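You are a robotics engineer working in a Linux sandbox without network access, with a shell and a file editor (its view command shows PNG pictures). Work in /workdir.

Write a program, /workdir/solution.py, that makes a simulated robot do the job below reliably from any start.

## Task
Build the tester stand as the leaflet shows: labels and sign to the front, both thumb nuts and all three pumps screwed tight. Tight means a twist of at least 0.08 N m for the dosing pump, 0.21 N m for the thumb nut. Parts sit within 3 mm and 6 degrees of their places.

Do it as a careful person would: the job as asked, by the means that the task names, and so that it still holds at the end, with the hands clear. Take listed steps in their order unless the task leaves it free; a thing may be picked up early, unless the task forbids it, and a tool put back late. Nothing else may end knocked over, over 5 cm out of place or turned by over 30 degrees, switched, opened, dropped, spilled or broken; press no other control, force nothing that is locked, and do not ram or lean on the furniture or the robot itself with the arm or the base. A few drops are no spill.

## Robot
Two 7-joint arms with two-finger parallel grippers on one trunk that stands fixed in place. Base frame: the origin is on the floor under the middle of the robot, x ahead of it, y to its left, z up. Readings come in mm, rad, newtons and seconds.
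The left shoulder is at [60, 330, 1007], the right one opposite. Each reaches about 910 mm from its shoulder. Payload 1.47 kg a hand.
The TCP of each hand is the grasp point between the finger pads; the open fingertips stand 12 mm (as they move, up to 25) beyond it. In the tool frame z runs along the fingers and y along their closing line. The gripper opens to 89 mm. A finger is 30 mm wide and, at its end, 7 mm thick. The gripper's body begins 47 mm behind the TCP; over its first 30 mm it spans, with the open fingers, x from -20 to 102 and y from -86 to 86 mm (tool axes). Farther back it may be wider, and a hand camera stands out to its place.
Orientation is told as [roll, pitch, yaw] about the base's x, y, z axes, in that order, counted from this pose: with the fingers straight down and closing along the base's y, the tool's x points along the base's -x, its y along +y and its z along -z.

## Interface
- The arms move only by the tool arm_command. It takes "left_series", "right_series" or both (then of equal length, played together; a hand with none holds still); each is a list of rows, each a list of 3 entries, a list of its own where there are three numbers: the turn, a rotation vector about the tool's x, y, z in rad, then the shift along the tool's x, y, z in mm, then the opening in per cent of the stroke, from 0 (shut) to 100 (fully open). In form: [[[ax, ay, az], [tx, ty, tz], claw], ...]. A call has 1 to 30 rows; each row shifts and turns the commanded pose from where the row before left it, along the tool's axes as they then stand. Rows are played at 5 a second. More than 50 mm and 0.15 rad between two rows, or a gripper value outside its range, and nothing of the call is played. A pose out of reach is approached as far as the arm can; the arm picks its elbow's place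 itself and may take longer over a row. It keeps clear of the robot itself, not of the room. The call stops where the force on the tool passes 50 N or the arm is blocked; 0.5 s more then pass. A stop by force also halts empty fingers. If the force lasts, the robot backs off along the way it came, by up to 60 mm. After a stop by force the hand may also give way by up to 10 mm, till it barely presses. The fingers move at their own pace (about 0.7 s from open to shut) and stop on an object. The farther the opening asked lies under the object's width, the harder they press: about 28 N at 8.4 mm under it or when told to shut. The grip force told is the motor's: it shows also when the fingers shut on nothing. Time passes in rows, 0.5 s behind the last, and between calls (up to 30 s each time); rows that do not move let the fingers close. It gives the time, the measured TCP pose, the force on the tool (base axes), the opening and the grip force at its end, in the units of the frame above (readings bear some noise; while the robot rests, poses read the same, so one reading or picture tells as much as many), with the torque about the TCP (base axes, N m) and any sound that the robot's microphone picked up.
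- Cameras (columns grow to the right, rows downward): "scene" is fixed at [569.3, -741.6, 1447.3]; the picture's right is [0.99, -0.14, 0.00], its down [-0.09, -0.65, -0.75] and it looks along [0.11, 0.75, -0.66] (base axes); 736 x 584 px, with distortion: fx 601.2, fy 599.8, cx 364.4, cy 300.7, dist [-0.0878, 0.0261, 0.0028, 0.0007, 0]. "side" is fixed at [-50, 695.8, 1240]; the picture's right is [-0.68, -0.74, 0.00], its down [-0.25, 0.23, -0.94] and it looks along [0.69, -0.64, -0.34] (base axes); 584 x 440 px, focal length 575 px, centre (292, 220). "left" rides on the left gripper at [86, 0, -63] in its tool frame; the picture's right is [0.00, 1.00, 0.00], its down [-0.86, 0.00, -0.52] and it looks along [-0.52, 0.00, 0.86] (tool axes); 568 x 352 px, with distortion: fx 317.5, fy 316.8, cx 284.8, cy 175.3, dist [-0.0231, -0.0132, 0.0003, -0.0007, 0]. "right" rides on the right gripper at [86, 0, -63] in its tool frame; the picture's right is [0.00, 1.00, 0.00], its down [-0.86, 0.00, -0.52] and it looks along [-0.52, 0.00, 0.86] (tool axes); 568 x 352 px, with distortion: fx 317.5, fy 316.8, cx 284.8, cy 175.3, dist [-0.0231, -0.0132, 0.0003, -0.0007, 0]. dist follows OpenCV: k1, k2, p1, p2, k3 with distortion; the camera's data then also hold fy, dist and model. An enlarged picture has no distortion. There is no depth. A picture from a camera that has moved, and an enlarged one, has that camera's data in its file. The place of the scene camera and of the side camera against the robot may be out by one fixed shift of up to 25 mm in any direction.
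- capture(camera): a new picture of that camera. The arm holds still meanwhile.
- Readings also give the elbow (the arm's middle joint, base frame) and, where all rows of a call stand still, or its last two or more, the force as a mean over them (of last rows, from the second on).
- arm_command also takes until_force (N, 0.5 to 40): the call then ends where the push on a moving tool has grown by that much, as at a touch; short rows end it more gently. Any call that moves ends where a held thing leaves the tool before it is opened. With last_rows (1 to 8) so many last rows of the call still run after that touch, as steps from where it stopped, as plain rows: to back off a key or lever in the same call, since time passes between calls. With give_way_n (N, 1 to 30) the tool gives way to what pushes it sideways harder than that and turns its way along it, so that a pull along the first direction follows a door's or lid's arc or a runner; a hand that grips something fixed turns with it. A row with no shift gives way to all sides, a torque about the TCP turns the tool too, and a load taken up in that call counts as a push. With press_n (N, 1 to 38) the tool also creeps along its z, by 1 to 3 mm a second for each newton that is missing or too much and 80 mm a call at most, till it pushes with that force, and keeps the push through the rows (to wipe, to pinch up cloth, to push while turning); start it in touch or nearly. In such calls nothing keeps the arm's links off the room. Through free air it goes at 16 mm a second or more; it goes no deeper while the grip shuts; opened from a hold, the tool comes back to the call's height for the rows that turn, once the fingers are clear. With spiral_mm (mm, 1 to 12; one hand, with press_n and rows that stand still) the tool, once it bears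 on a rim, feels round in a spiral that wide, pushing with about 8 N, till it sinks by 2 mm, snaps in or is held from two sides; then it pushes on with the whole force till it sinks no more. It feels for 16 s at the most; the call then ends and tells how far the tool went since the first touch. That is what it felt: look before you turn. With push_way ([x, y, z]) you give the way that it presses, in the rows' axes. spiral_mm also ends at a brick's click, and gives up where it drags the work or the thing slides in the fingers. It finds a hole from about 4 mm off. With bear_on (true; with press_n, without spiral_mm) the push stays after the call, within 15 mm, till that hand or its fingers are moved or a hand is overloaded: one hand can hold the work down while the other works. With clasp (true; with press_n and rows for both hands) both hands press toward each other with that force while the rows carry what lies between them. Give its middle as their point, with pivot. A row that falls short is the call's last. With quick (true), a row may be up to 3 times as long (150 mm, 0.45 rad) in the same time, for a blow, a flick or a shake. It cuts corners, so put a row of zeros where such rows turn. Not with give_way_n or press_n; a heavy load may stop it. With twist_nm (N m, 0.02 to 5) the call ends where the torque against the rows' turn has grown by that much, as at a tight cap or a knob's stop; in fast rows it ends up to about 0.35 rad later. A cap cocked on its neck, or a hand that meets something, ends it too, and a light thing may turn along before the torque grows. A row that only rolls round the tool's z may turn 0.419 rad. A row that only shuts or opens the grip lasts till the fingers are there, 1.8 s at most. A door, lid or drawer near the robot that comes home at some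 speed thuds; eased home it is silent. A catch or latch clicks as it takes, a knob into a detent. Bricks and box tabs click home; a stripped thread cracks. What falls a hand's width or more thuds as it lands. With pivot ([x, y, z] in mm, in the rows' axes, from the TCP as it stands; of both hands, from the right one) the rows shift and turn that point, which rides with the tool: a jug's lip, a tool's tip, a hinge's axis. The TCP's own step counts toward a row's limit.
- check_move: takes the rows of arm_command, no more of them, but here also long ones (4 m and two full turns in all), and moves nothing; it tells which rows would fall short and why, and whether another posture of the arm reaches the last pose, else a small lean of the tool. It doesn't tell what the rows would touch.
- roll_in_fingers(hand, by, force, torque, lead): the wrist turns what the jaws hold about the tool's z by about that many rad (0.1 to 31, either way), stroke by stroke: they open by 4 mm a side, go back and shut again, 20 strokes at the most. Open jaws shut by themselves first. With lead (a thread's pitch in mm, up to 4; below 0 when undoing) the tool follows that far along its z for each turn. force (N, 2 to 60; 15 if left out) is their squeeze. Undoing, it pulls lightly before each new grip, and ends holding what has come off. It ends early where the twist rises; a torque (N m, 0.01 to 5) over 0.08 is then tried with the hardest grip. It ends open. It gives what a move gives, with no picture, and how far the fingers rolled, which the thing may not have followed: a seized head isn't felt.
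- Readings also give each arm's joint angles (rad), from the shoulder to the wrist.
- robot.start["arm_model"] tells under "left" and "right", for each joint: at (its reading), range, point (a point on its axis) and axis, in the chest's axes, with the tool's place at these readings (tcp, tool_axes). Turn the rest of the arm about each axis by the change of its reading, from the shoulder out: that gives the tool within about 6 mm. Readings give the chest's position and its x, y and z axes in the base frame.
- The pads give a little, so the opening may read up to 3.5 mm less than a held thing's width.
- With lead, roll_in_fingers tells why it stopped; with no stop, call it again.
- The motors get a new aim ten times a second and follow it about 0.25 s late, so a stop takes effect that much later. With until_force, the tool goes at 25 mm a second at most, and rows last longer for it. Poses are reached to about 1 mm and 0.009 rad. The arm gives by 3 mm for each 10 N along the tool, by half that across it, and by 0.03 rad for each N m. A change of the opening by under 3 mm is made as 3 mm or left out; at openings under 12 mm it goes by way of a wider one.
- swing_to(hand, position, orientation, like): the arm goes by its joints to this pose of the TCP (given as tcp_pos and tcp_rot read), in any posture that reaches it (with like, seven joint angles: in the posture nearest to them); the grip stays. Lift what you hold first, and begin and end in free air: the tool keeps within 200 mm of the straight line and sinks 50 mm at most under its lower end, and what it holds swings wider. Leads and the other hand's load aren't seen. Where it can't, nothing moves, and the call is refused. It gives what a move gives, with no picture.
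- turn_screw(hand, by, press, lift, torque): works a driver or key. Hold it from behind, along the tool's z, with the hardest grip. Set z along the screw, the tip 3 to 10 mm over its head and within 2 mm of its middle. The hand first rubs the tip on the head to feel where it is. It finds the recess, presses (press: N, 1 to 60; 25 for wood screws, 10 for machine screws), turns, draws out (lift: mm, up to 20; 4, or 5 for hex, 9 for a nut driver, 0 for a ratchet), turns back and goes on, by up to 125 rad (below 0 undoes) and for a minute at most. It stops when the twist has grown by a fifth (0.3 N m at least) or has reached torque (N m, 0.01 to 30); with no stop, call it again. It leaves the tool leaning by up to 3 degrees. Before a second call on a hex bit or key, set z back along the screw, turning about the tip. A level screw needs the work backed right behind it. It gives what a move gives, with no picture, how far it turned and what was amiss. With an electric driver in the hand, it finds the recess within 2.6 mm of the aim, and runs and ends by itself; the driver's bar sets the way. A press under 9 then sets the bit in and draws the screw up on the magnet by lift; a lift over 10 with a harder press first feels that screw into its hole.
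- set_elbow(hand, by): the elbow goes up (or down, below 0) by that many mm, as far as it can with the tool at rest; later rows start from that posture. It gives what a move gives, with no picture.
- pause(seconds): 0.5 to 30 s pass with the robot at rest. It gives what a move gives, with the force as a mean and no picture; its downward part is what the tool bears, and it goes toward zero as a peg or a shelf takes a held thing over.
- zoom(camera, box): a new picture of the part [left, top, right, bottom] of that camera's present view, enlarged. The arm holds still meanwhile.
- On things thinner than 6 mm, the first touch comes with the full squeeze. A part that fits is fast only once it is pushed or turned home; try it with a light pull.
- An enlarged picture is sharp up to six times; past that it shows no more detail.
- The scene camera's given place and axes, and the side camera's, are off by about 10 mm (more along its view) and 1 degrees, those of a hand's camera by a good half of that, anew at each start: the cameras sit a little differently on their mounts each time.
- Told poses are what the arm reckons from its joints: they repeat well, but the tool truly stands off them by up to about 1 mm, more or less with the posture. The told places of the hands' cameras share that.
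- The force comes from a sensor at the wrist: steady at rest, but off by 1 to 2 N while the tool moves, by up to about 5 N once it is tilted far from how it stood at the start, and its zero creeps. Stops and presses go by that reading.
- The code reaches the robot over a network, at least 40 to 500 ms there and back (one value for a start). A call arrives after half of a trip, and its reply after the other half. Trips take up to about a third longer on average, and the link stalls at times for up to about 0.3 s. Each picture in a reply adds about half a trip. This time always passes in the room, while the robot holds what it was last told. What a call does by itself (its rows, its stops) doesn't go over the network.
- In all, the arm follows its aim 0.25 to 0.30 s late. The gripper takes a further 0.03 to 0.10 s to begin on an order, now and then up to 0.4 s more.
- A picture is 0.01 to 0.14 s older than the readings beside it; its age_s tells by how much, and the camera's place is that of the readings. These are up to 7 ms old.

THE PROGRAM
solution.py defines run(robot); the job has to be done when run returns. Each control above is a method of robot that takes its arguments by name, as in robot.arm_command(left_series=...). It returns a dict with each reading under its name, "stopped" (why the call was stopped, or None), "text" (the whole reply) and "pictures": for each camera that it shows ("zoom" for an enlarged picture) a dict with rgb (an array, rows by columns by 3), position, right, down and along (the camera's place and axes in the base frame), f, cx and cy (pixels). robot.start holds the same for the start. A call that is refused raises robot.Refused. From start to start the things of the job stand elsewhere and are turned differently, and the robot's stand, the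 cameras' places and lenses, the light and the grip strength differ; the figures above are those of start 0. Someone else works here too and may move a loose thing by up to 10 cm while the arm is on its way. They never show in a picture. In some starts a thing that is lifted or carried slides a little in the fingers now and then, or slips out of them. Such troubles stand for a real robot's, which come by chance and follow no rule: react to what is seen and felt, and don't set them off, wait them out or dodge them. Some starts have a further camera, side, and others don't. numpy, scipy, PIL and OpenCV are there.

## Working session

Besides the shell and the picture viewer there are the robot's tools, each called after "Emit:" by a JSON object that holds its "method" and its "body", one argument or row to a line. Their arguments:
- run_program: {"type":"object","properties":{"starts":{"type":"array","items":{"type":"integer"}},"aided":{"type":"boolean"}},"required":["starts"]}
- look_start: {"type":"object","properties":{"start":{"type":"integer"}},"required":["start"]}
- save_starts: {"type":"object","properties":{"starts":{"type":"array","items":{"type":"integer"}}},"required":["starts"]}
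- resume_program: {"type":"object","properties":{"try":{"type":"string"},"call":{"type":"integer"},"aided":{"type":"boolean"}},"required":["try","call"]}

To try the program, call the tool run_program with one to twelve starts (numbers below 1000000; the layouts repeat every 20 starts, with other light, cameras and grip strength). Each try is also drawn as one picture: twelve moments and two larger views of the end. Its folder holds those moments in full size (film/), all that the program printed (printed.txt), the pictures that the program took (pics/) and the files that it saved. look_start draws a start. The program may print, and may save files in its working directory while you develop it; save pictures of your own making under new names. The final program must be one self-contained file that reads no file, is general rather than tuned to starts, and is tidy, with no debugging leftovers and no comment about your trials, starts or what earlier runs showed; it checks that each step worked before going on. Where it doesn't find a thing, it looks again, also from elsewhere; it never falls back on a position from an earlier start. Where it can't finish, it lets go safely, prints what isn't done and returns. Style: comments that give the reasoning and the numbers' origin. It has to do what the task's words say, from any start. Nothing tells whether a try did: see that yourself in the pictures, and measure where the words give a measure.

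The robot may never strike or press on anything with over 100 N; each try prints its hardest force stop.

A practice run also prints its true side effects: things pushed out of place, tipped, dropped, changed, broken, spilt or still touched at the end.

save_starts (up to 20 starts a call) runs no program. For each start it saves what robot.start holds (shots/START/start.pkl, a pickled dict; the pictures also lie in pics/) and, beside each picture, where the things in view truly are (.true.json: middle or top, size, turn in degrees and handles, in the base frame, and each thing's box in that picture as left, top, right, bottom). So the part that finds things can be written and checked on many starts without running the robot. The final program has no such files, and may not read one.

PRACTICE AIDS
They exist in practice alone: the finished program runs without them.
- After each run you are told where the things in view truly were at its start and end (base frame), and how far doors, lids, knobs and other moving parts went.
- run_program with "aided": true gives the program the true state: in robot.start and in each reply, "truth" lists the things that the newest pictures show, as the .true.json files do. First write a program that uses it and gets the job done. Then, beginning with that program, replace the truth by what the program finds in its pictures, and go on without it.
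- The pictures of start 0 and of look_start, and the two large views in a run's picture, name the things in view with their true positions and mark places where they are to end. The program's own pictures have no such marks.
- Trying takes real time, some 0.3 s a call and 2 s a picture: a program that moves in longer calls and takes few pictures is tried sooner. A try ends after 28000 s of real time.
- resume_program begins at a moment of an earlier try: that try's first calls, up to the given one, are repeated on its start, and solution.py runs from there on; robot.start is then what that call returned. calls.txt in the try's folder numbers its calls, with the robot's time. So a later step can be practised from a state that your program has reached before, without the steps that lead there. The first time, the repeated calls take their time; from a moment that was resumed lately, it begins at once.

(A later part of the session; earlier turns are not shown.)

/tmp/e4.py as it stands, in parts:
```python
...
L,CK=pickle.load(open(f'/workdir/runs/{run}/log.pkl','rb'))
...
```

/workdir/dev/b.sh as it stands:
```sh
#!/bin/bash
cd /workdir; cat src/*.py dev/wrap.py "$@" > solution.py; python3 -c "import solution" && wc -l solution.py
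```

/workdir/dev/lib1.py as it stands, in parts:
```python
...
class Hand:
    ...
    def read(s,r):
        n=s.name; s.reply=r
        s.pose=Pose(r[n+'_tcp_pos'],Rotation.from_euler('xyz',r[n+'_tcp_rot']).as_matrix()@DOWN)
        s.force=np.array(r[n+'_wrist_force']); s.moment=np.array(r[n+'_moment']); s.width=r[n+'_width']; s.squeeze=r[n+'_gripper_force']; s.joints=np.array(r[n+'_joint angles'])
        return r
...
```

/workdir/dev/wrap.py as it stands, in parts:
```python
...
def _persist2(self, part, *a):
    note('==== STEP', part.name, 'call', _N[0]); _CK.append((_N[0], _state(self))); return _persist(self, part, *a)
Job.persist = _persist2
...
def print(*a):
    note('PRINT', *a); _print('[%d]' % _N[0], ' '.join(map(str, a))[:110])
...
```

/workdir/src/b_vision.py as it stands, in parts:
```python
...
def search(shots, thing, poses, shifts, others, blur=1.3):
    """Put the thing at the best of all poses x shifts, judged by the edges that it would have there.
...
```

```bash
cd /workdir && cat src/b_vision.py
```

```text
# --------------------------------------------------------------------------------------------
# Pictures and solids
# --------------------------------------------------------------------------------------------

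class Shot:
    """One picture of a hand camera, with the tool's pose and the opening when it was taken."""

    def __init__(self, picture, hand):
        self.hand, self.tool, self.width = hand, hand.pose, hand.width
        self.rgb = picture["rgb"].astype(np.float32)
        self.size = vec(self.rgb.shape[1], self.rgb.shape[0])
        self.focal = vec(picture["f"], picture.get("fy", picture["f"]))
        self.centre = vec(picture["cx"], picture["cy"])
        self.dist = np.array(picture.get("dist", np.zeros(5)), float)

    @property
    def camera(self):
        return self.tool @ self.hand.mount

    def pixels(self, points):
        """Pixels of points given in the camera's frame."""
        k1, k2, p1, p2, k3 = self.dist
        depth = np.maximum(points[..., 2], 1.0)
        x, y = points[..., 0] / depth, points[..., 1] / depth
        r2 = np.minimum(x * x + y * y, 1.5)      # the lens polynomial folds over far outside the picture
        k = 1 + r2 * (k1 + r2 * (k2 + r2 * k3))
        bent = [x * k + 2 * p1 * x * y + p2 * (r2 + 2 * x * x), y * k + p1 * (r2 + 2 * y * y) + 2 * p2 * x * y]
        return np.stack(bent, -1) * self.focal + self.centre

    def project(self, points):
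        return self.pixels(self.camera.inv(points))

    def within(self, uv, margin=2):
        return ((uv >= margin) & (uv <= self.size - 1 - margin)).all(-1)

    def rays(self, uv):
        """Unit directions (base frame) through pixels."""
        uv = np.asarray(uv, float)
        ray = np.concatenate([(uv - self.centre) / self.focal, np.ones(uv.shape[:-1] + (1,))], -1)
        for _ in range(3):
            ray[..., :2] += (uv - self.pixels(ray)) / self.focal
        return unit(ray @ self.camera.R.T)

    def on_level(self, uv, z):
        """Where the rays through pixels meet the height z."""
        ray, eye = self.rays(uv), self.camera.p
        return eye + ray * ((z - eye[2]) / np.minimum(ray[..., 2:], -1e-3))


def sample(image, uv):
    """Bilinear values of an image at an array of pixels of any shape."""
    flat = uv.reshape(-1, 2).astype(np.float32)
    padded = np.zeros((-(-max(len(flat), 1) // 1000) * 1000, 2), np.float32)
    padded[:len(flat)] = flat
    out = cv2.remap(image, padded.reshape(-1, 1000, 2), None, cv2.INTER_LINEAR, borderMode=cv2.BORDER_REPLICATE)
    return out.reshape((-1,) + image.shape[2:])[:len(flat)].reshape(uv.shape[:-1] + image.shape[2:])


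class Box:
    """A block along its model's axes. `own` is 1 where it has the model's colour, 0 for a label."""

    def __init__(self, xs, ys, zs, rounding=0.0, own=1, drawn=True):
        self.lo, self.hi = np.sort(np.array([xs, ys, zs], float), axis=1).T
        self.rounding, self.own, self.drawn = rounding, own, drawn

    def hit(self, eye, rays):
        """Distance along each ray (inf for a miss), and the upward part of the face that it meets."""
        rays = np.where(np.abs(rays) < 1e-9, 1e-9, rays)
        a, b = (self.lo - eye) / rays, (self.hi - eye) / rays
        near = np.minimum(a, b)
        t = near.max(1)
        met = (t < np.maximum(a, b).min(1)) & (t > 0)
        return np.where(met, t, np.inf), (near.argmax(1) == 2) * -np.sign(rays[:, 2])

    def distance(self, points):
        d = np.maximum(self.lo - points, points - self.hi)
        return np.linalg.norm(np.maximum(d, 0), axis=-1) + np.minimum(d.max(-1), 0)

    def edges(self, eye, step):
        """Points on the sharp edges, their tangents, and where the rounded edges appear from the eye."""
        out, r = [], self.rounding
        for along in range(3):
            i, j = (along + 1) % 3, (along + 2) % 3
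            length = self.hi[along] - self.lo[along] - 2 * r - 2
            if length < 1:
                continue
            n = max(1, round(length / step))
            for si in (-1, 1):
                for sj in (-1, 1):
                    p = np.zeros((n, 3))
                    p[:, along] = self.lo[along] + r + 1 + (np.arange(n) + 0.5) / n * length
                    p[:, i], p[:, j] = (self.hi if si > 0 else self.lo)[i], (self.hi if sj > 0 else self.lo)[j]
                    faces = int(si * (eye[i] - p[0, i]) > 0) + int(sj * (eye[j] - p[0, j]) > 0)
                    if faces == 0:
                        continue
                    tangent, corner = np.eye(3)[along], si * np.eye(3)[i] + sj * np.eye(3)[j]
                    way = unit(corner if faces == 2 else np.cross(tangent, eye - p[0]))
                    out.append((p, np.tile(tangent, (n, 1)), p + r * (way * np.sign(way @ corner) - corner)))
        return out


class Rod:
    """A cylinder along its model's z. A hole or a mouth is a very flat one with own = 0."""

    def __init__(self, x, y, radius, zs, rounding=0.0, own=1, drawn=True):
        self.mid, self.radius, self.zs = vec(x, y, 0), radius, zs
        self.lo, self.hi = vec(x - radius, y - radius, zs[0]), vec(x + radius, y + radius, zs[1])
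        self.rounding, self.own, self.drawn = rounding, own, drawn

    def hit(self, eye, rays):
        o, flat = (eye - self.mid)[:2], rays[:, :2]
        a, b = (flat * flat).sum(1) + 1e-12, flat @ o
        square = b * b - a * (o @ o - self.radius ** 2)
        root = np.sqrt(np.maximum(square, 0))
        rise = np.where(np.abs(rays[:, 2]) < 1e-9, 1e-9, rays[:, 2])
        za, zb = (self.zs[0] - eye[2]) / rise, (self.zs[1] - eye[2]) / rise
        side, cap = (-b - root) / a, np.minimum(za, zb)
        t = np.maximum(side, cap)
        met = (square > 0) & (t < np.minimum((root - b) / a, np.maximum(za, zb))) & (t > 0)
        return np.where(met, t, np.inf), (cap > side) * -np.sign(rise)

    def distance(self, points):
        d = np.stack([np.linalg.norm((points - self.mid)[..., :2], axis=-1) - self.radius,
                      np.maximum(self.zs[0] - points[..., 2], points[..., 2] - self.zs[1])], -1)
        return np.linalg.norm(np.maximum(d, 0), axis=-1) + np.minimum(d.max(-1), 0)

    def edges(self, eye, step):
        out, r = [], self.rounding
        angles = np.linspace(0, 2 * np.pi, max(20, int(2 * np.pi * self.radius / step)), endpoint=False)
        radial = np.stack([np.cos(angles), np.sin(angles), 0 * angles], 1)
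        tangent = np.cross(EZ, radial)
        height = self.zs[1] - self.zs[0]
        for z, sign in ((self.zs[1], 1), (self.zs[0], -1))[:2 if height > 1 else 1]:
            p = self.mid + radial * self.radius + EZ * z
            corner = radial + sign * EZ
            both = (((eye - p) * radial).sum(1) > 0) & (sign * (eye[2] - z) > 0)
            way = unit(np.where(both[:, None], corner, np.cross(tangent, eye - p)))
            out.append((p, tangent, p + r * (way * np.sign((way * corner).sum(1))[:, None] - corner)))
        o = (eye - self.mid)[:2]
        if np.linalg.norm(o) > self.radius + 1 and height > 2 * r + 3:
            n = max(2, round(height / step))
            zs = self.zs[0] + r + 1 + (np.arange(n) + 0.5) / n * (height - 2 * r - 2)
            for sign in (-1, 1):
                a = math.atan2(o[1], o[0]) + sign * math.acos(self.radius / np.linalg.norm(o))
                p = self.mid + self.radius * vec(math.cos(a), math.sin(a), 0) + zs[:, None] * EZ
                out.append((p, np.tile(EZ, (n, 1)), p))
        return out


class Thing:
    """A model (solids, and a tone that is high on its colour) at a pose.

    The pose is in the robot's frame, or in that of its `holder`: a hand, or the stand's base. With
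    `creases` the edges between its own faces count too: light comes from above, so tops are brighter.
    """

    shiny = False

    def __init__(self, name, solids, tone=None, pose=None, step=3.0, creases=False, holder=None):
        self.name, self.solids, self.tone, self.pose = name, solids, tone, pose
        self.bulk = solids      # what is in the way of rays and fingers, where that is less than its outline holds
        self.step, self.creases, self.holder = step, creases, holder
        self.lo = np.min([s.lo for s in solids], 0)
        self.hi = np.max([s.hi for s in solids], 0)
        self.middle = (self.lo + self.hi) / 2
        self.corners = self.middle + (self.hi - self.lo) / 2 * grid(*[(1, 1)] * 3)

    def place(self, shot=None):
        """The pose in the robot's frame, now or when the shot was taken."""
        if self.holder is None:
            return self.pose
        return (shot.tool if shot is not None and shot.hand is self.holder else self.holder.pose) @ self.pose

    def glare(self, rgb):
        """From 0 to 1, how far the light has bleached it, if it is of metal."""
        return self.shiny * np.clip((rgb[..., :2].min(-1) - 215) / 35, 0, 1)

    def shade(self, rgb):
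        """What is higher inside the thing than outside at its edges."""
        return self.tone(rgb) + self.glare(rgb)

    def hit(self, eye, rays):
        """Distance, upward part and `own` of what rays in the model's frame meet first."""
        t, up, own = np.full(len(rays), np.inf), np.zeros(len(rays)), np.zeros(len(rays))
        for solid in self.bulk:
            ts, ups = solid.hit(eye, rays)
            nearer = ts < t
            t[nearer], up[nearer], own[nearer] = ts[nearer], ups[nearer], solid.own
        return t, up, own

    def distance(self, points):
        local = self.place().inv(points)
        return np.min([s.distance(local) for s in self.bulk], 0)


def hidden(shot, points, others):
    """Which points (base frame) lie behind one of the other things in this shot."""
    out = np.zeros(len(points), bool)
    for other in others:
        back = other.place(shot).inv
        eye = back(shot.camera.p)
        way = back(points) - eye
        near = np.isfinite(Box(*zip(other.lo, other.hi)).hit(eye, unit(way))[0]) | \
            ((eye > other.lo) & (eye < other.hi)).all()
        if near.any():
            out[near] |= other.hit(eye, unit(way[near]))[0] < np.linalg.norm(way[near], axis=1) - 1.0
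    return out


# --------------------------------------------------------------------------------------------
# Fitting models to the edges in pictures
# --------------------------------------------------------------------------------------------

def brightness(rgb):
    return rgb.mean(-1)


class Outline:
    """The edges that a thing should show in a shot: model points, and image normals to the duller side."""

    def __init__(self, shot, thing, others, creases=True):
        self.shot, self.thing = shot, thing
        place = thing.place(shot)
        eye = place.inv(shot.camera.p)
        pieces = [e for s in thing.solids if s.drawn for e in s.edges(eye, thing.step)]
        sharp, tangent, points = (np.concatenate(a) for a in zip(*pieces))
        reach = np.linalg.norm(sharp - eye, axis=1)
        across = unit(np.cross(tangent, sharp - eye))
        # Two rays, a hair to either side of each edge, tell whether it shows and which side is which.
        (ta, upa, owna), (tb, upb, ownb) = (thing.hit(eye, unit(sharp + s * 0.15 * across - eye)) for s in (1, -1))
        shows = np.abs(np.minimum(ta, tb) - reach) < 2.0
        side = owna - ownb
        self.crease = side == 0
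        if creases and thing.creases:
            higher = np.where(np.isfinite(ta + tb) & (upa > 0), np.clip(np.minimum(tb, 1e6) - np.minimum(ta, 1e6), -9, 9), 0)
            side = np.where(self.crease, np.where(upa != upb, np.sign(upa - upb), np.fix(higher / 4)), side)
        across = across * -np.sign(side)[:, None]
        uv = shot.project(place(points))
        along = shot.project(place(points + 0.5 * tangent)) - uv
        normal = unit(along[:, ::-1] * vec(1, -1))
        normal *= np.sign(((shot.project(place(points + across)) - uv) * normal).sum(1))[:, None]
        keep = shows & (side != 0) & shot.within(uv, 4) & (shot.camera.inv(place(points))[:, 2] > 25)
        # Nor does an edge show behind another thing, or in front of one of the same colour.
        alike = [other for other in others if other.tone is thing.tone]
        for beside, beyond, things in ((-1.5, -2, others), (1.5, -2, others), (1.5, 400, alike)):
            if keep.any():
                probes = points[keep] + beside * across[keep]
                keep[keep] = ~hidden(shot, place(probes + beyond * unit(probes - eye)), things)
        self.points, self.normal, self.crease = points[keep], normal[keep], self.crease[keep]
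        self.scale = shot.focal[0] / reach[keep]        # px to a mm

    def pixels(self):
        return self.shot.project(self.thing.place(self.shot)(self.points))

    def slopes(self, uv, reach):
        """Offsets (px) along each normal, and how steeply the colour changes there in the expected way."""
        offsets = np.arange(-reach - 2.5, reach + 2.6, 0.5)
        lines = uv[:, None] + offsets[:, None] * self.normal[:, None]
        sideways = (self.normal[:, ::-1] * vec(1, -1))[:, None]
        colour = sum(sample(self.shot.rgb, lines + s * sideways) for s in (-1.2, 0, 1.2)) / 3
        tone = np.where(self.crease[:, None], brightness(colour), self.thing.shade(colour))

        def slope(a):
            return (a[:, :-4] + a[:, 1:-3] - a[:, 3:-1] - a[:, 4:]) / 3

        return offsets[2:-2], np.linalg.norm(slope(colour), axis=-1) * (slope(tone) > 0)

    def match(self, reach):
        """Find each edge in the picture within `reach` px; strong and near ones are preferred."""
        uv = self.pixels()
        offsets, slope = self.slopes(uv, reach)
        left, mid, right = slope[:, :-2], slope[:, 1:-1], slope[:, 2:]
        peak = (mid >= left) & (mid > right) & (mid > 3.0)        # 3 grey levels a pixel is above the grain
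        score = peak * np.minimum(mid, 40) * np.exp(-0.7 * (offsets[1:-1] / reach) ** 2)
        rows, best = np.arange(len(uv)), score.argmax(1)
        a, b, c = left[rows, best], mid[rows, best], right[rows, best]
        shift = offsets[1:-1][best] + 0.25 * (a - c) / np.minimum(a - 2 * b + c, -1e-6)
        self.weight = (score[rows, best] > 0) * np.minimum(b / 12, 1.0)
        self.found = uv + self.normal * np.where(self.weight > 0, shift, 0)[:, None]

    def misfit(self):
        return ((self.pixels() - self.found) * self.normal).sum(1)


def jaws(hand, width):
    return Thing("fingers", finger_solids(width), dark, Pose(), 2.0, holder=hand)


def fingers(shot):
    """The jaws as they stood in a shot."""
    return jaws(shot.hand, shot.width)


class Free:
    """A pose that a fit may change: obj.attr, with a standard deviation (mm, degrees) for each freedom."""

    def __init__(self, obj, attr, spread):
        self.obj, self.attr, self.first = obj, attr, getattr(obj, attr)
        self.spread = np.r_[spread[:3], np.radians(spread[3:])]
        self.axes = np.flatnonzero(self.spread)
        self.values = np.zeros(len(self.axes))

    def set(self, values):
        self.values, d = values, np.zeros(6)
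        d[self.axes] = values * self.spread[self.axes]
        setattr(self.obj, self.attr, self.first.nudged(d))


def solve(outlines, frees, cuts):
    """Gauss-Newton steps that move the free poses onto matched edges; misfits over `cut` px are ignored."""
    def misfits():
        return np.concatenate([o.misfit() for o in outlines])

    trust = np.concatenate([o.weight for o in outlines])
    for cut in cuts:
        error, columns = misfits(), []
        for free in frees:
            values = free.values
            for probe in np.eye(len(values)) * 0.01:
                free.set(values + probe)
                columns.append((misfits() - error) / 0.01)
            free.set(values)
        jacobian, x = np.array(columns).T, np.concatenate([f.values for f in frees])
        # Neighbouring edge points err alike, so each counts as if it were good to 1.5 px only.
        weight = trust * np.clip(1 - (error / cut) ** 2, 0, 1) ** 2 / 1.5 ** 2
        x = x - np.linalg.solve(jacobian.T @ (jacobian * weight[:, None]) + np.eye(len(x)),
                                jacobian.T @ (weight * error) + x)
        for free, values in zip(frees, np.split(x, np.cumsum([len(f.axes) for f in frees]))):
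            free.set(values)


def outlines_of(pairs, others, creases=True):
    out = []
    for shot, thing in pairs:
        around = [o for o in others if o is not thing] + ([] if thing.name == "fingers" else [fingers(shot)])
        around += [jaws(h, h.width) for h in {o.holder for o in others} - {None, shot.hand} if not isinstance(h, Thing)]
        out.append(Outline(shot, thing, around, creases))
    return [o for o in out if len(o.points)]


def fit(pairs, frees, others, reaches):
    """Match and solve in turn for pairs of (shot, thing), with search widths (px) from coarse to fine."""
    outlines = []
    for reach in reaches:
        outlines = outlines_of(pairs, others, creases=reach <= 3)
        if not outlines:
            break
        for outline in outlines:
            outline.match(reach)
        solve(outlines, frees, [1.6 * reach, 0.8 * reach])
    return outlines


def grid(*spans):
    """All combinations of (half width, step) ranges, as rows."""
    axes = [np.arange(-round(half / step), round(half / step) + 1) * step for half, step in spans]
    return np.stack(np.meshgrid(*axes, indexing="ij"), -1).reshape(-1, len(spans))


def search(shots, thing, poses, shifts, others, blur=1.3):
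    """Put the thing at the best of all poses x shifts, judged by the edges that it would have there.

    The pictures are blurred by about half a step of the shifts, so that no edge falls between two.
    """
    best, best_pose = -1.0, poses[0]
    slopes = {}
    for shot in shots:
        smooth = cv2.GaussianBlur(shot.rgb, (0, 0), blur)
        layers = np.dstack([smooth, thing.shade(smooth)]).astype(np.float32) * blur
        slopes[shot] = np.gradient(layers, axis=1), np.gradient(layers, axis=0)
    for pose in poses:
        thing.pose, total, count = pose, np.zeros(len(shifts)), 10
        for o in outlines_of([(s, thing) for s in shots], others, creases=False):
            pick = slice(None, None, len(o.points) // 150 + 1)
            place, normal = thing.place(o.shot), o.normal[pick]
            uv = o.shot.project(place(o.points[pick]) + (shifts @ (place.R @ pose.R.T).T)[:, None])
            slope = sum(sample(slopes[o.shot][k], uv) * normal[:, k, None] for k in (0, 1))
            strength = np.minimum(np.linalg.norm(slope[..., :3], axis=-1) / 16, 1) * (slope[..., 3] < 0)
            total, count = total + (strength * o.shot.within(uv)).sum(1), count + len(normal)
        if total.max() / count > best:
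            best, best_pose = total.max() / count, pose.shifted(shifts[total.argmax()])
    thing.pose = best_pose
    return best


def agreement(outlines):
    """The share of the expected edge points that were found where the model has them, to 1.3 px or 0.5 mm."""
    good = [(o.weight > 0) & (np.abs(o.misfit()) < np.maximum(1.3, 0.5 * o.scale)) for o in outlines]
    return float(np.concatenate(good).mean()) if sum(map(len, good)) >= 15 else 0.0
```

```bash
cd /workdir && python3 - <<'EOF'
import cv2,numpy as np
ns=['087_left','095_left','106_left','108_left','119_right','123_left']
ims=[cv2.imread(f'runs/052_start130/pics/{n}.png') for n in ns]
for im,n in zip(ims,ns): cv2.putText(im,n,(5,15),0,.5,(0,255,255),1)
cv2.imwrite('pics/m.png',np.vstack([np.hstack(ims[i:i+2]) for i in (0,2,4)]))
EOF
for n in 087_left 095_left 106_left 108_left 116_left 119_right 123_left; do cut -c1-140 runs/052_start130/pics/$n.json; echo; done; sed -n '1,200p' runs/052_start130/calls.txt | grep -n capture | awk '{printf "%s ", $1}'; cat runs/052_start130/printed.txt | head -3
```

```text
{"position": [537.7, 251.5, 974.7], "right": [-0.9874, 0.1584, -0.0007], "down": [0.1528, 0.9538, 0.2587], "along": [0.0416, 0.2553, -0.966]

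{"position": [710.0, 11.8, 960.7], "right": [-1.0, 0.0005, 0.0027], "down": [0.0012, 0.9647, 0.2633], "along": [-0.0025, 0.2633, -0.9647], "

{"position": [502.7, 66.9, 951.4], "right": [-0.0029, 1.0, -0.0012], "down": [0.571, 0.0026, 0.821], "along": [0.821, 0.0017, -0.571], "f": 

{"position": [625.7, 382.7, 974.1], "right": [-0.5707, -0.8211, 0.005], "down": [-0.7914, 0.5516, 0.2635], "along": [-0.2191, 0.1465, -0.964

{"position": [770.8, -0.5, 960.7], "right": [0.0014, -1.0, -0.0009], "down": [-0.9652, -0.0016, 0.2617], "along": [-0.2617, 0.0005, -0.9652]

{"position": [536.5, -196.5, 986.3], "right": [-0.7695, 0.6386, 0.0015], "down": [0.3192, 0.3825, 0.867], "along": [0.5532, 0.6677, -0.4982]

{"position": [743.9, -1.2, 984.3], "right": [-0.0018, -1.0, -0.0018], "down": [-0.9997, 0.0017, 0.0249], "along": [-0.0249, 0.0019, -0.9997]

3:3 6:6 8:8 10:10 12:12 14:14 17:17 19:19 21:21 23:23 26:26 29:29 36:36 46:46 48:48 55:55 65:65 68:68 75:75 84:84 86:86 93:93 95:95 99:99 107:107 115:115 123:123 132:132 141:141 150:150 159:159 168:168 trouble: the green bottle does not look as it should in the fingers
trouble: the green bottle stopped 30.5 mm above its seat
trouble: the green bottle stopped 31.2 mm above its seat
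```

View /workdir/pics/m.png

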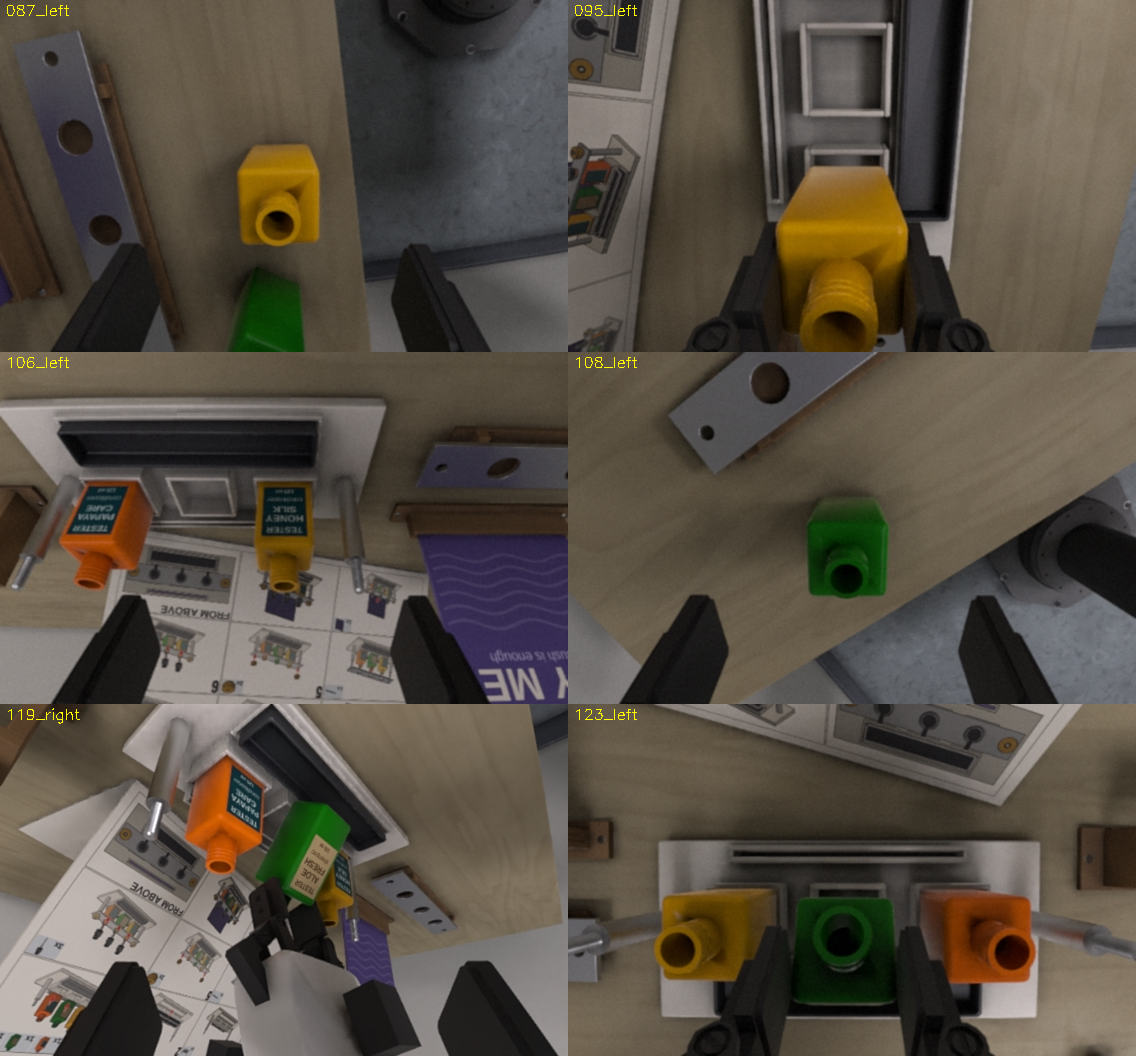

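```bash
cd /workdir && python3 - <<'EOF'
import cv2,numpy as np
ns=['116_left','133_left','151_left','201_left']
ims=[cv2.imread(f'runs/052_start130/pics/{n}.png') for n in ns]
for im,n in zip(ims,ns): cv2.putText(im,n,(5,15),0,.5,(0,255,255),1)
cv2.imwrite('pics/m.png',np.vstack([np.hstack(ims[i:i+2]) for i in (0,2)]))
EOF
sed -n '86,100p' runs/052_start130/calls.txt | tr '\n' ';'
```

```text
86 198.1 s capture;87 199.5 s arm_command;88 200.7 s arm_command;89 204.8 s arm_command;90 206.0 s arm_command;91 208.6 s arm_command;92 214.7 s arm_command;93 215.0 s capture;94 219.9 s arm_command;95 220.2 s capture;96 224.9 s arm_command;97 227.3 s arm_command;98 228.8 s arm_command;99 229.1 s capture;100 231.1 s arm_command;
```

View /workdir/pics/m.png

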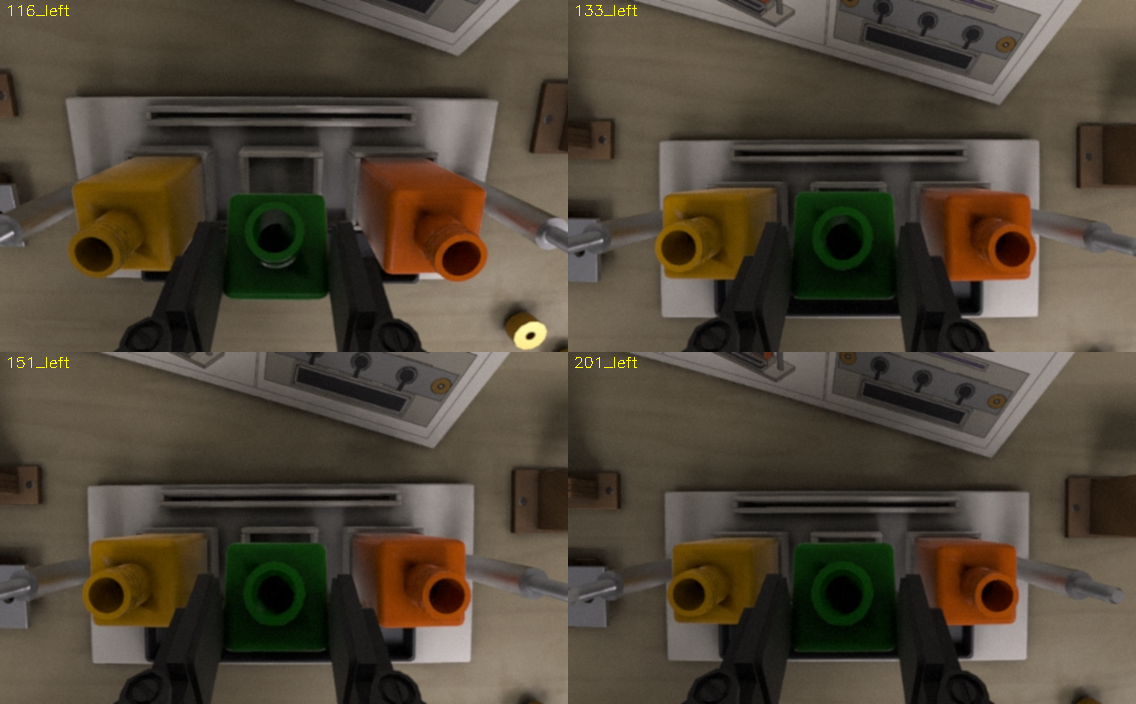

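```bash
cd /workdir && cat dev/res.py | head -30; cat > solution.py <<'EOF'
import numpy as np
def run(robot):
    s = robot.start
    print({k: v for k, v in s.items() if k.startswith('left') and 'joint' not in k})
    robot.capture(camera='left')
    robot.capture(camera='scene')
EOF
```

```text
# usage: res.py RUN CHECKPOINT experiment.py   -> builds solution.py for resume_program, prints the call number
import sys,pickle,base64,subprocess,re
run,ck,exp=sys.argv[1],sys.argv[2],sys.argv[3]
CK=pickle.load(open(f'/workdir/runs/{run}/loc.pkl','rb')) if ck[0]=='L' else pickle.load(open(f'/workdir/runs/{run}/log.pkl','rb'))[1]
ck=int(ck.lstrip('L'))
n,st=CK[ck]
s0=pickle.load(open('/workdir/shots/0/start.pkl','rb'))
start={k:v for k,v in s0.items() if k.endswith(('tcp_pos','tcp_rot','wrist_force','moment','width','elbow','angles')) or k=='chest position'}
start['pictures']={h:{k:[float(x) for x in s0['pictures'][h][k]] for k in('position','right','down','along')} for h in('left','right')}
src=open('/workdir/dev/com3.py').read(); ss=src[src.index('def setstate'):src.index('_C={}')]
import numpy as np
def plain(x):
    if isinstance(x,np.ndarray): return x.tolist()
    if isinstance(x,dict): return {k:plain(v) for k,v in x.items()}
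    if isinstance(x,(list,tuple)): return [plain(v) for v in x]
    if isinstance(x,np.generic): return x.item()
    return x
open('/tmp/res_extra.py','w').write(f'''
_ST={plain(st)!r}
_ST['offs']=[np.array(o) for o in _ST.get('offs',[[0.,0,0]]*2)]
_START={plain(start)!r}
{ss}
def _run(spy):
    spy.start=_START
    job=Job(spy); setstate(job,_ST)
    r=spy.pause(seconds=0.5)
    for h in job.hands: h.read(r)
    experiment(job)
'''+open(exp).read())
subprocess.run(['/workdir/dev/b.sh','/tmp/res_extra.py']); print('resume',run,'call',n, [c[0] for c in CK])
```

Emit:
{"method": "resume_program", "body": {
  "try": "052_start130",
  "call": 91
}}

```text
start 130: the program ran to its end; ended at 210 s after 2 calls; force stops 0; side effects: ts bottle green is still touched; picture: runs/054_start130/film.png
truly, at the start (base frame, mm): tester bottle middle [546.0, 310.0, 792.0], turned -98.0 degrees; tester bottle middle [575.0, 417.0, 792.0], turned -125.0 degrees; tester bottle middle [574.0, 198.0, 792.0], turned -82.0 degrees; locking plate middle [685.0, 330.0, 758.0], turned -90.0 degrees; drip tray middle [643.0, -266.0, 749.0], turned -96.0 degrees; tester sign middle [770.0, 290.0, 841.0], turned -90.0 degrees; dosing pump middle [748.0, -230.0, 812.0], turned -90.0 degrees; dosing pump middle [748.0, -300.0, 812.0], turned -90.0 degrees; dosing pump middle [748.0, -370.0, 812.0], turned -90.0 degrees; thumb nut middle [580.0, -206.0, 748.0], turned -103.0 degrees; thumb nut middle [540.0, -260.0, 748.0], turned -112.0 degrees; tester stand base middle [700.0, 0.0, 801.0], turned -90.0 degrees
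truly, at the end (base frame, mm): tester bottle middle [711.0, 71.0, 806.0], turned -90.0 degrees; tester bottle middle [575.0, 417.0, 821.0], turned -123.0 degrees; tester bottle middle [710.0, -72.0, 806.0], turned -90.0 degrees; locking plate middle [685.0, 330.0, 758.0], turned -90.0 degrees; drip tray middle [659.0, 0.0, 763.0], turned -90.0 degrees; tester sign middle [770.0, 290.0, 841.0], turned -90.0 degrees; dosing pump middle [748.0, -230.0, 812.0], turned -90.0 degrees; dosing pump middle [748.0, -300.0, 812.0], turned -90.0 degrees; dosing pump middle [748.0, -370.0, 812.0], turned -90.0 degrees; thumb nut middle [580.0, -206.0, 748.0], turned -103.0 degrees; thumb nut middle [540.0, -260.0, 748.0], turned -112.0 degrees
{'left_tcp_pos': [569.4, 420.7, 850.2], 'left_tcp_rot': [0.003, 0.276, 2.56], 'left_wrist_force': [-0.4, 0.0, -1.8], 'left_moment': [0.0, -0.05, 0.0], 'left_width': 42.8, 'left_gripper_force': 27.8, 'left_elbow': [194.0, 263.9, 1263.7]}
```

Emit:
{"method": "resume_program", "body": {
  "try": "052_start130",
  "call": 92
}}

```text
start 130: the program ran to its end; ended at 216 s after 2 calls; force stops 0; side effects: ts bottle green is still touched; picture: runs/055_start130/film.png
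truly, at the start (base frame, mm): tester bottle middle [546.0, 310.0, 792.0], turned -98.0 degrees; tester bottle middle [575.0, 417.0, 792.0], turned -125.0 degrees; tester bottle middle [574.0, 198.0, 792.0], turned -82.0 degrees; locking plate middle [685.0, 330.0, 758.0], turned -90.0 degrees; drip tray middle [643.0, -266.0, 749.0], turned -96.0 degrees; tester sign middle [770.0, 290.0, 841.0], turned -90.0 degrees; dosing pump middle [748.0, -230.0, 812.0], turned -90.0 degrees; dosing pump middle [748.0, -300.0, 812.0], turned -90.0 degrees; dosing pump middle [748.0, -370.0, 812.0], turned -90.0 degrees; thumb nut middle [580.0, -206.0, 748.0], turned -103.0 degrees; thumb nut middle [540.0, -260.0, 748.0], turned -112.0 degrees; tester stand base middle [700.0, 0.0, 801.0], turned -90.0 degrees
truly, at the end (base frame, mm): tester bottle middle [711.0, 71.0, 806.0], turned -90.0 degrees; tester bottle middle [712.0, 1.0, 828.0], turned -90.0 degrees; tester bottle middle [710.0, -72.0, 806.0], turned -90.0 degrees; locking plate middle [685.0, 330.0, 758.0], turned -90.0 degrees; drip tray middle [659.0, 0.0, 763.0], turned -90.0 degrees; tester sign middle [770.0, 290.0, 841.0], turned -90.0 degrees; dosing pump middle [748.0, -230.0, 812.0], turned -90.0 degrees; dosing pump middle [748.0, -300.0, 812.0], turned -90.0 degrees; dosing pump middle [748.0, -370.0, 812.0], turned -90.0 degrees; thumb nut middle [580.0, -206.0, 748.0], turned -103.0 degrees; thumb nut middle [540.0, -260.0, 748.0], turned -112.0 degrees; tester stand base middle [700.0, 0.0, 801.0], turned -90.0 degrees; leaflet middle [948.0, 56.0, 873.0], turned -107.0 degrees
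{'left_tcp_pos': [705.1, -0.3, 875.2], 'left_tcp_rot': [0.0, 0.281, 3.141], 'left_wrist_force': [-0.5, -0.2, -1.8], 'left_moment': [0.03, -0.03, 0.01], 'left_width': 42.8, 'left_gripper_force': 27.8, 'left_elbow': [231.0, 117.9, 1125.7]}
```

```bash
cd /workdir && ls runs/055_start130/pics runs/055_start130/film runs/054_start130/pics | tr '\n' ' '; python3 - <<'EOF'
import cv2,numpy as np,glob
a=[cv2.imread(sorted(glob.glob(f'runs/{r}_start130/pics/*_left.png'))[-1]) for r in ('054','055')]
b=[cv2.resize(cv2.imread(sorted(glob.glob(f'runs/{r}_start130/pics/*_scene.png'))[-1]),(568,450)) for r in ('054','055')]
cv2.imwrite('pics/m.png',np.vstack([np.hstack(a),np.hstack(b)]))
EOF
```

```text
runs/054_start130/pics: 116_left.json 116_left.png 117_scene.json 117_scene.png  runs/055_start130/film: 00_206s.png 01_206s.png 02_206s.png 03_215s.png 04_215s.png 05_215s.png 06_215s.png 07_215s.png 08_215s.png 09_216s.png 10_216s.png 11_216s.png  runs/055_start130/pics: 118_left.json 118_left.png 119_scene.json 119_scene.png 
```

View /workdir/pics/m.png

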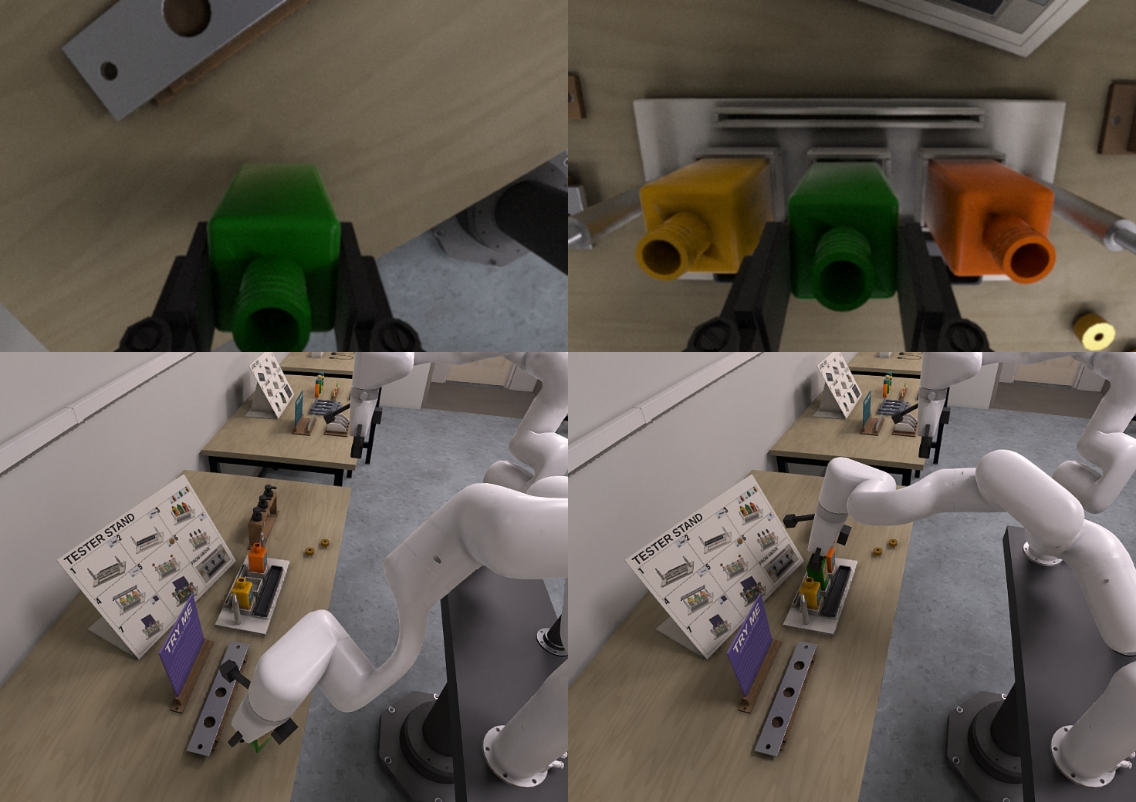

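```bash
cd /workdir && for r in 053_start130 053_start127 053_start122 053_start126; do echo == $r; awk '/==== STEP dosing/{p=1} p' runs/$r/trace.txt | grep "# nozzle\|TIGHT\|==== STEP\|# lean\|# check sign\|# spiral\|# short" | sed 's/   # //; s/dosing pump//; s/==== STEP/\n/' | tr '\n' ';' | sed 's/;;/\n/g' | cut -c1-700; echo; done
```

```text
== 053_start130
;  call 274;short  -0.1;nozzle 0.5 0.96;TIGHT  turned 723 yaw -2;nozzle -1.5 0.9
  call 337;short  -0.2;nozzle -0.8 0.84;TIGHT  turned 730 yaw -10;nozzle -16.6 0.9;nozzle 46.2 0.81;nozzle -6.8 0.86;nozzle 0.8 0.84;TIGHT  turned 734 yaw -12;nozzle -16.1 0.9;nozzle 37.9 0.85;nozzle -1.0 0.86;TIGHT  turned 714 yaw 6;nozzle -2.5 0.96
  call 618;short  -0.3;nozzle 0.2 0.78;TIGHT  turned 726 yaw -6;nozzle -2.6 0.95
 sign call 682;short sign 0 -0.6;lean -5.0 0.62;lean 5.0 0.71;lean -5.0 0.53;lean 0.0 0.76;check sign False 0.7 -0.6 (0.3, -0.0, -0.7; yaw 0.0, tilt 0.3);

== 053_start127
;  call 307;short  -0.5;nozzle -0.1 0.9;TIGHT  turned 734 yaw -14;nozzle -16.8 0.87;nozzle 43.9 0.86;nozzle 2.3 0.97;TIGHT  turned 723 yaw -1;nozzle 0.9 0.85
  call 467;short  -0.3;nozzle -4.2 0.83;nozzle 1.2 0.81;TIGHT  turned 715 yaw 7;nozzle -0.5 0.88
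  call 546;spiral  5.2;short  0.7;nozzle -4.5 0.92;nozzle 0.6 0.85;TIGHT  turned 738 yaw -17;nozzle -15.0 0.93;nozzle 46.2 0.81;nozzle 1.3 0.88;TIGHT  turned 723 yaw -1;nozzle -1.0 0.95
 sign call 715;short sign 0 -0.0;lean -5.8 0.58;lean 5.0 0.76;lean -5.0 0.59;lean 5.0 0.73;lean 0.0 0.73;check sign False 0.2 -0.2 (0.1, -0.2, -0.3; yaw -0.1, tilt 0.1);

== 053_start122
;  call 314;spiral  4.3;short  -0.5;nozzle -1.3 0.94;TIGHT  turned 721 yaw -3;nozzle -3.2 0.92
  call 380;spiral  5.1;short  0.2;nozzle -3.4 0.83;nozzle 0.9 0.84;TIGHT  turned 717 yaw 5;nozzle -0.5 0.91
  call 461;short  -0.6;nozzle -1.4 0.86;TIGHT  turned 722 yaw -3;nozzle -2.9 0.95
 sign call 526;short sign 0 -1.3;lean -5.8 0.61;lean 5.0 0.75;lean 5.0 0.78;lean -0.8 0.85;check sign False 0.1 -0.3 (-0.0, 0.1, -0.3; yaw -0.2, tilt 0.0);

== 053_start126
;  call 261;short  -0.7;nozzle -0.2 0.91;TIGHT  turned 726 yaw -5;nozzle -3.2 0.92
  call 328;short  -0.3;nozzle -0.0 0.83;TIGHT  turned 718 yaw 4;nozzle -1.8 0.96
  call 396;short  0.8;nozzle -0.6 0.83;TIGHT  turned 724 yaw -4;nozzle -2.0 0.95
 sign call 462;short sign 0 -0.2;lean -5.8 0.51;lean 5.0 0.75;lean 2.5 0.81;lean 0.8 0.82;check sign False 2.0 -0.7 (0.5, -0.3, -0.8; yaw -0.1, tilt 0.9);
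```

```bash
cd /workdir && cat > /tmp/first.py <<'EOF'
import re,sys,glob
# for each screwing of a pump: the first press + first stroke, and the resulting nozzle yaw
for run in sys.argv[1:]:
    try: L=open(f'/workdir/runs/{run}/trace.txt').read().split('\n')
    except: continue
    on=False; last=None; rec=None; await_=False
    for i,l in enumerate(L):
        if '==== STEP' in l: on='dosing' in l
        if not on: continue
        if '# nozzle' in l:
            y=float(l.split()[2])
            if await_: print(run[:3],run[9:],'%5.1f'%rec[0],'->','%6.1f'%(y-rec[0]),rec[1]); await_=False
            last=y
        if "n=3 {'press_n': 4.0}" in l:
            def f(l):
                m=re.search(r'^(\d+) .*arm_ (\w).*\(([-\d.]+), ([-\d.]+), ([-\d.]+); yaw ([-\d.]+), tilt ([\d.]+)\) F\[(.*?)\] M\[(.*?)\] w=([\d.]+)',l)
                F=[float(x) for x in m[8].split()]
                return m[1],m[2],float(m[5]),F,float(m[7]),m[10],float(m[6])
            a=[x for x in L[i-6:i] if ' arm_ ' in x][-1]; b=[x for x in L[i+1:i+4] if ' arm_ ' in x][0]
            A,P,B=f(a),f(l),f(b)
            rec=(last,'%s %s z %.1f %+.1f %+.1f  F %s %s %s tilt %.1f w %s %s turn %.0f'%(A[0],A[1],A[2],P[2]-A[2],B[2]-P[2],A[3],P[3],B[3],P[4],A[5],B[5],(P[6]-B[6])%360))
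        if 'TIGHT dosing' in l: await_=True
EOF
python3 /tmp/first.py 053_start130 053_start127 053_start122 053_start126 $(cd runs; ls -d 049* 047* 050*) | sort -k5 -n | cut -c1-175
```

```text
053 130   0.8 ->  -16.9 480 r z 877.9 +0.0 -1.8  F [-0.4, 0.0, 0.7] [-0.8, -0.4, 4.0] [0.3, -1.6, 3.8] tilt 3.5 w 30.8 30.4 turn 200
053 127  -0.1 ->  -16.7 336 r z 878.3 +0.0 -1.6  F [0.1, -0.2, -0.2] [-0.8, -0.4, 4.7] [0.3, -0.4, 4.5] tilt 0.1 w 30.4 30.4 turn 200
053 130  -0.8 ->  -15.8 366 r z 877.8 -0.1 -1.9  F [-0.2, 0.6, 0.3] [-0.9, 0.7, 3.6] [2.2, -0.4, 3.4] tilt 3.4 w 30.4 30.4 turn 200
053 127   0.6 ->  -15.6 589 l z 877.7 +0.0 -1.3  F [1.1, -1.7, 0.6] [0.4, -1.8, 4.3] [2.2, -2.5, 5.0] tilt 0.2 w 30.8 30.8 turn 195
053 126  -0.2 ->   -3.0 292 r z 879.2 +0.0 -1.3  F [0.7, 0.2, -0.1] [-1.2, -0.5, 4.9] [1.8, 0.1, 3.5] tilt 0.2 w 30.4 30.4 turn 200
053 130   0.2 ->   -2.8 647 l z 876.8 -0.1 -1.4  F [0.3, -0.3, -0.1] [-1.0, 0.3, 4.8] [0.9, -0.3, 3.3] tilt 0.3 w 30.4 30.4 turn 193
050 105   0.0 ->   -2.3 323 r z 878.5 -0.1 -1.5  F [-0.2, 0.6, 0.5] [-0.8, 0.3, 4.4] [-0.8, 0.2, 3.0] tilt 0.1 w 30.3 30.3 turn 200
053 127   1.3 ->   -2.3 679 l z 877.8 +0.0 -1.8  F [1.5, -2.1, 1.3] [0.9, -1.5, 4.0] [2.6, -1.7, 3.6] tilt 0.3 w 30.8 30.8 turn 196
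053 130   0.5 ->   -2.0 304 r z 878.7 -0.1 -2.1  F [-0.1, 0.3, 0.3] [-0.6, 0.1, 4.2] [0.7, 1.4, 3.5] tilt 0.0 w 30.4 30.4 turn 200
053 122  -1.3 ->   -1.9 345 r z 877.5 +0.0 -1.7  F [-0.3, 0.2, 0.4] [-1.7, -0.3, 5.4] [-0.7, -0.1, 3.1] tilt 0.2 w 30.4 30.4 turn 200
053 126  -0.0 ->   -1.8 357 r z 878.8 -0.2 -2.1  F [0.4, -0.3, -0.6] [-1.2, -1.2, 4.8] [-0.2, -2.3, 4.4] tilt 4.1 w 30.8 30.4 turn 200
053 127   1.2 ->   -1.7 508 r z 876.9 +0.0 -2.3  F [0.1, 0.4, 0.0] [-1.1, -0.5, 4.4] [0.8, -1.3, 4.9] tilt 3.5 w 30.8 30.4 turn 200
053 122  -1.4 ->   -1.5 491 l z 877.4 -0.1 -1.4  F [0.2, 0.4, -0.8] [-2.0, 1.1, 5.1] [0.7, -0.8, 3.2] tilt 0.4 w 30.7 30.7 turn 193
053 130  -1.0 ->   -1.5 581 r z 876.5 -0.1 -1.8  F [-0.4, 0.0, 0.1] [-0.2, 0.2, 5.1] [2.9, -0.1, 4.1] tilt 3.6 w 30.8 30.4 turn 200
053 122   0.9 ->   -1.4 421 r z 877.6 +0.0 -2.0  F [-1.0, 0.1, 0.2] [-1.5, -0.3, 3.8] [-0.5, -1.5, 3.5] tilt 3.6 w 30.7 30.4 turn 200
053 126  -0.6 ->   -1.4 427 l z 878.0 -0.1 -1.8  F [1.1, 0.5, 0.2] [0.5, 0.6, 4.2] [2.1, 0.6, 3.2] tilt 0.3 w 30.8 30.8 turn 194
053 127   2.3 ->   -1.4 426 r z 877.3 -0.1 -1.2  F [0.2, 0.4, -0.5] [-1.2, -0.4, 4.6] [-0.4, -0.4, 3.1] tilt 0.1 w 30.4 30.4 turn 153
```

```bash
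cd /workdir && cat > /tmp/late.py <<'EOF'
import re,sys,glob,collections
res=collections.defaultdict(list)
for f in sorted(glob.glob('/workdir/runs/0[345]*/trace.txt')):
    L=open(f).read().split('\n'); last=None; aw=False
    for l in L:
        if '# nozzle' in l:
            try: y=float(l.split()[2])
            except: continue
            if aw and last is not None: res[f.split('/')[3][:3]].append(round(y-last)); aw=False
            last=y
        if 'TIGHT' in l and 'pump' in l: aw=True
for k,v in res.items(): print(k,len(v),sorted(v))
EOF
python3 /tmp/late.py; for d in dev/old/src_044 dev/old/src_049; do echo == $d; grep -n "lead = \|hand.press(4\|first=\|thread.pace, lead" $d/g_job.py; done; dev/T 053_start130 352 372 m
```

```text
046 7 [-44, -39, -9, -7, -4, -2, -2]
048 7 [-18, -18, -14, -3, -2, -2, -2]
050 1 [-2]
053 16 [-17, -17, -16, -16, -3, -3, -2, -2, -2, -2, -2, -2, -2, -1, -1, -1]
== dev/old/src_044
289:                    hand.press(4.0)
309:                hand.press(4.0)
== dev/old/src_049
348:        lead = (0, 0, 0, 0, 1, 2, 4, 6, 9, 13, 19) if first else ()
350:            stopped = hand.twist(hand.roll(hand.pose) - end, thread.pace, lead, press_n=4.0, twist_nm=thread.snug)
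351:            lead = ()
374:                    hand.press(4.0)
375:                tight = self.stroke(hand, thread, max(low, before - thread.span), first=not turned)
352 r n=2  (706.1, 0.3, 881.6; yaw -172.6, tilt 6.0) F[-0.4  0.1 -2.1] M[ 0.   -0.03  0.  ] w=30.8
353 r n=3 {'until_force': 4.0} (706.1, 0.1, 881.0; yaw -172.6, tilt 6.0) F[-0.3  0.2  0.2] M[ 0.   -0.05  0.  ] w=30.4 STOP row 3 (right hand): touch
   # short dosing pump -0.2
354 r n=1  (706.2, 0.1, 881.0; yaw -172.6, tilt 6.0) F[-0.3  0.2  0.3] M[-0.01 -0.05  0.  ] w=42.8
355 r n=5  (705.6, -0.3, 951.0; yaw -172.5, tilt 7.2) F[-0.4  0.2  0.2] M[ 0.   -0.07 -0.01] w=42.8
356 r n=25  (582.7, 5.6, 966.6; yaw 0.0, tilt 24.0) F[-0.1  0.2  0.3] M[ 0.01  0.02 -0.02] w=88.8
357 capt r shot 43
   # refine ('dosing pump', (10.7, 0.3, 112.5; yaw 0.0, tilt 0.4)) 0.93 
   # check dosing pump False 0.7 -0.4 (0.7, 0.3, -0.5; yaw 0.0, tilt 0.4)
358 r n=30  (667.6, -27.7, 980.1; yaw 140.8, tilt 14.7) F[-0.3  0.5  0.2] M[-0.08 -0.07  0.  ] w=88.8
359 r n=10  (695.1, -36.4, 983.7; yaw 74.7, tilt 14.2) F[-0.3  0.2  0. ] M[-0.02 -0.06 -0.01] w=88.8
360 capt r shot 44
   # refine ('dosing pump', (10.5, -0.3, 113.0; yaw -0.8, tilt 0.0)) 0.84 
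   # nozzle -0.8 0.84
361 r n=30  (704.9, -8.8, 955.0; yaw -60.5, tilt 7.2) F[-0.2  0.2 -0.2] M[-0.02 -0.04  0.  ] w=43.2
362 r n=10  (707.7, -0.1, 946.7; yaw 7.2, tilt 7.1) F[-0.1  0.4 -0.1] M[-0.03 -0.02  0.  ] w=43.2
363 capt r shot 45
364 r n=2  (707.3, -1.1, 921.6; yaw 6.6, tilt 5.6) F[0.2 0.1 0.1] M[0.   0.02 0.01] w=43.2
365 r n=13 {'until_force': 4.0} (708.6, -1.3, 877.9; yaw 6.5, tilt 3.3) F[-0.3  0.3  0.2] M[-0.03 -0.05  0.  ] w=43.2
366 r n=1  (708.6, -1.0, 877.8; yaw 6.5, tilt 3.3) F[-0.2  0.6  0.3] M[-0.03 -0.06  0.  ] w=30.4
367 r n=3 {'press_n': 4.0} (708.8, -0.9, 877.7; yaw 6.5, tilt 3.4) F[-0.9  0.7  3.6] M[-0.06 -0.05 -0.01] w=30.4
368 r n=30 {'press_n': 4.0, 'twist_nm': 0.11} (708.8, -2.5, 875.8; yaw 166.5, tilt 3.2) F[ 2.2 -0.4  3.4] M[-0.38  0.    0.02] w=30.4
   # stroke dosing pump (10.6, -2.4, 110.9; yaw 159.3, tilt 6.5) 200 False
369 r n=1  (708.5, -2.6, 875.6; yaw 166.5, tilt 3.2) F[0.  0.2 0.2] M[-0.02 -0.02  0.  ] w=43.6
370 r n=4  (707.3, -3.2, 923.4; yaw 166.6, tilt 5.6) F[-0.4  0.2 -0.1] M[-0.02 -0.09 -0.01] w=43.6
371 r n=26  (707.8, -1.9, 946.2; yaw -12.9, tilt 6.8) F[-0.2  0.6  0. ] M[-0.07 -0.05 -0.01] w=43.6
372 capt r shot 46
```

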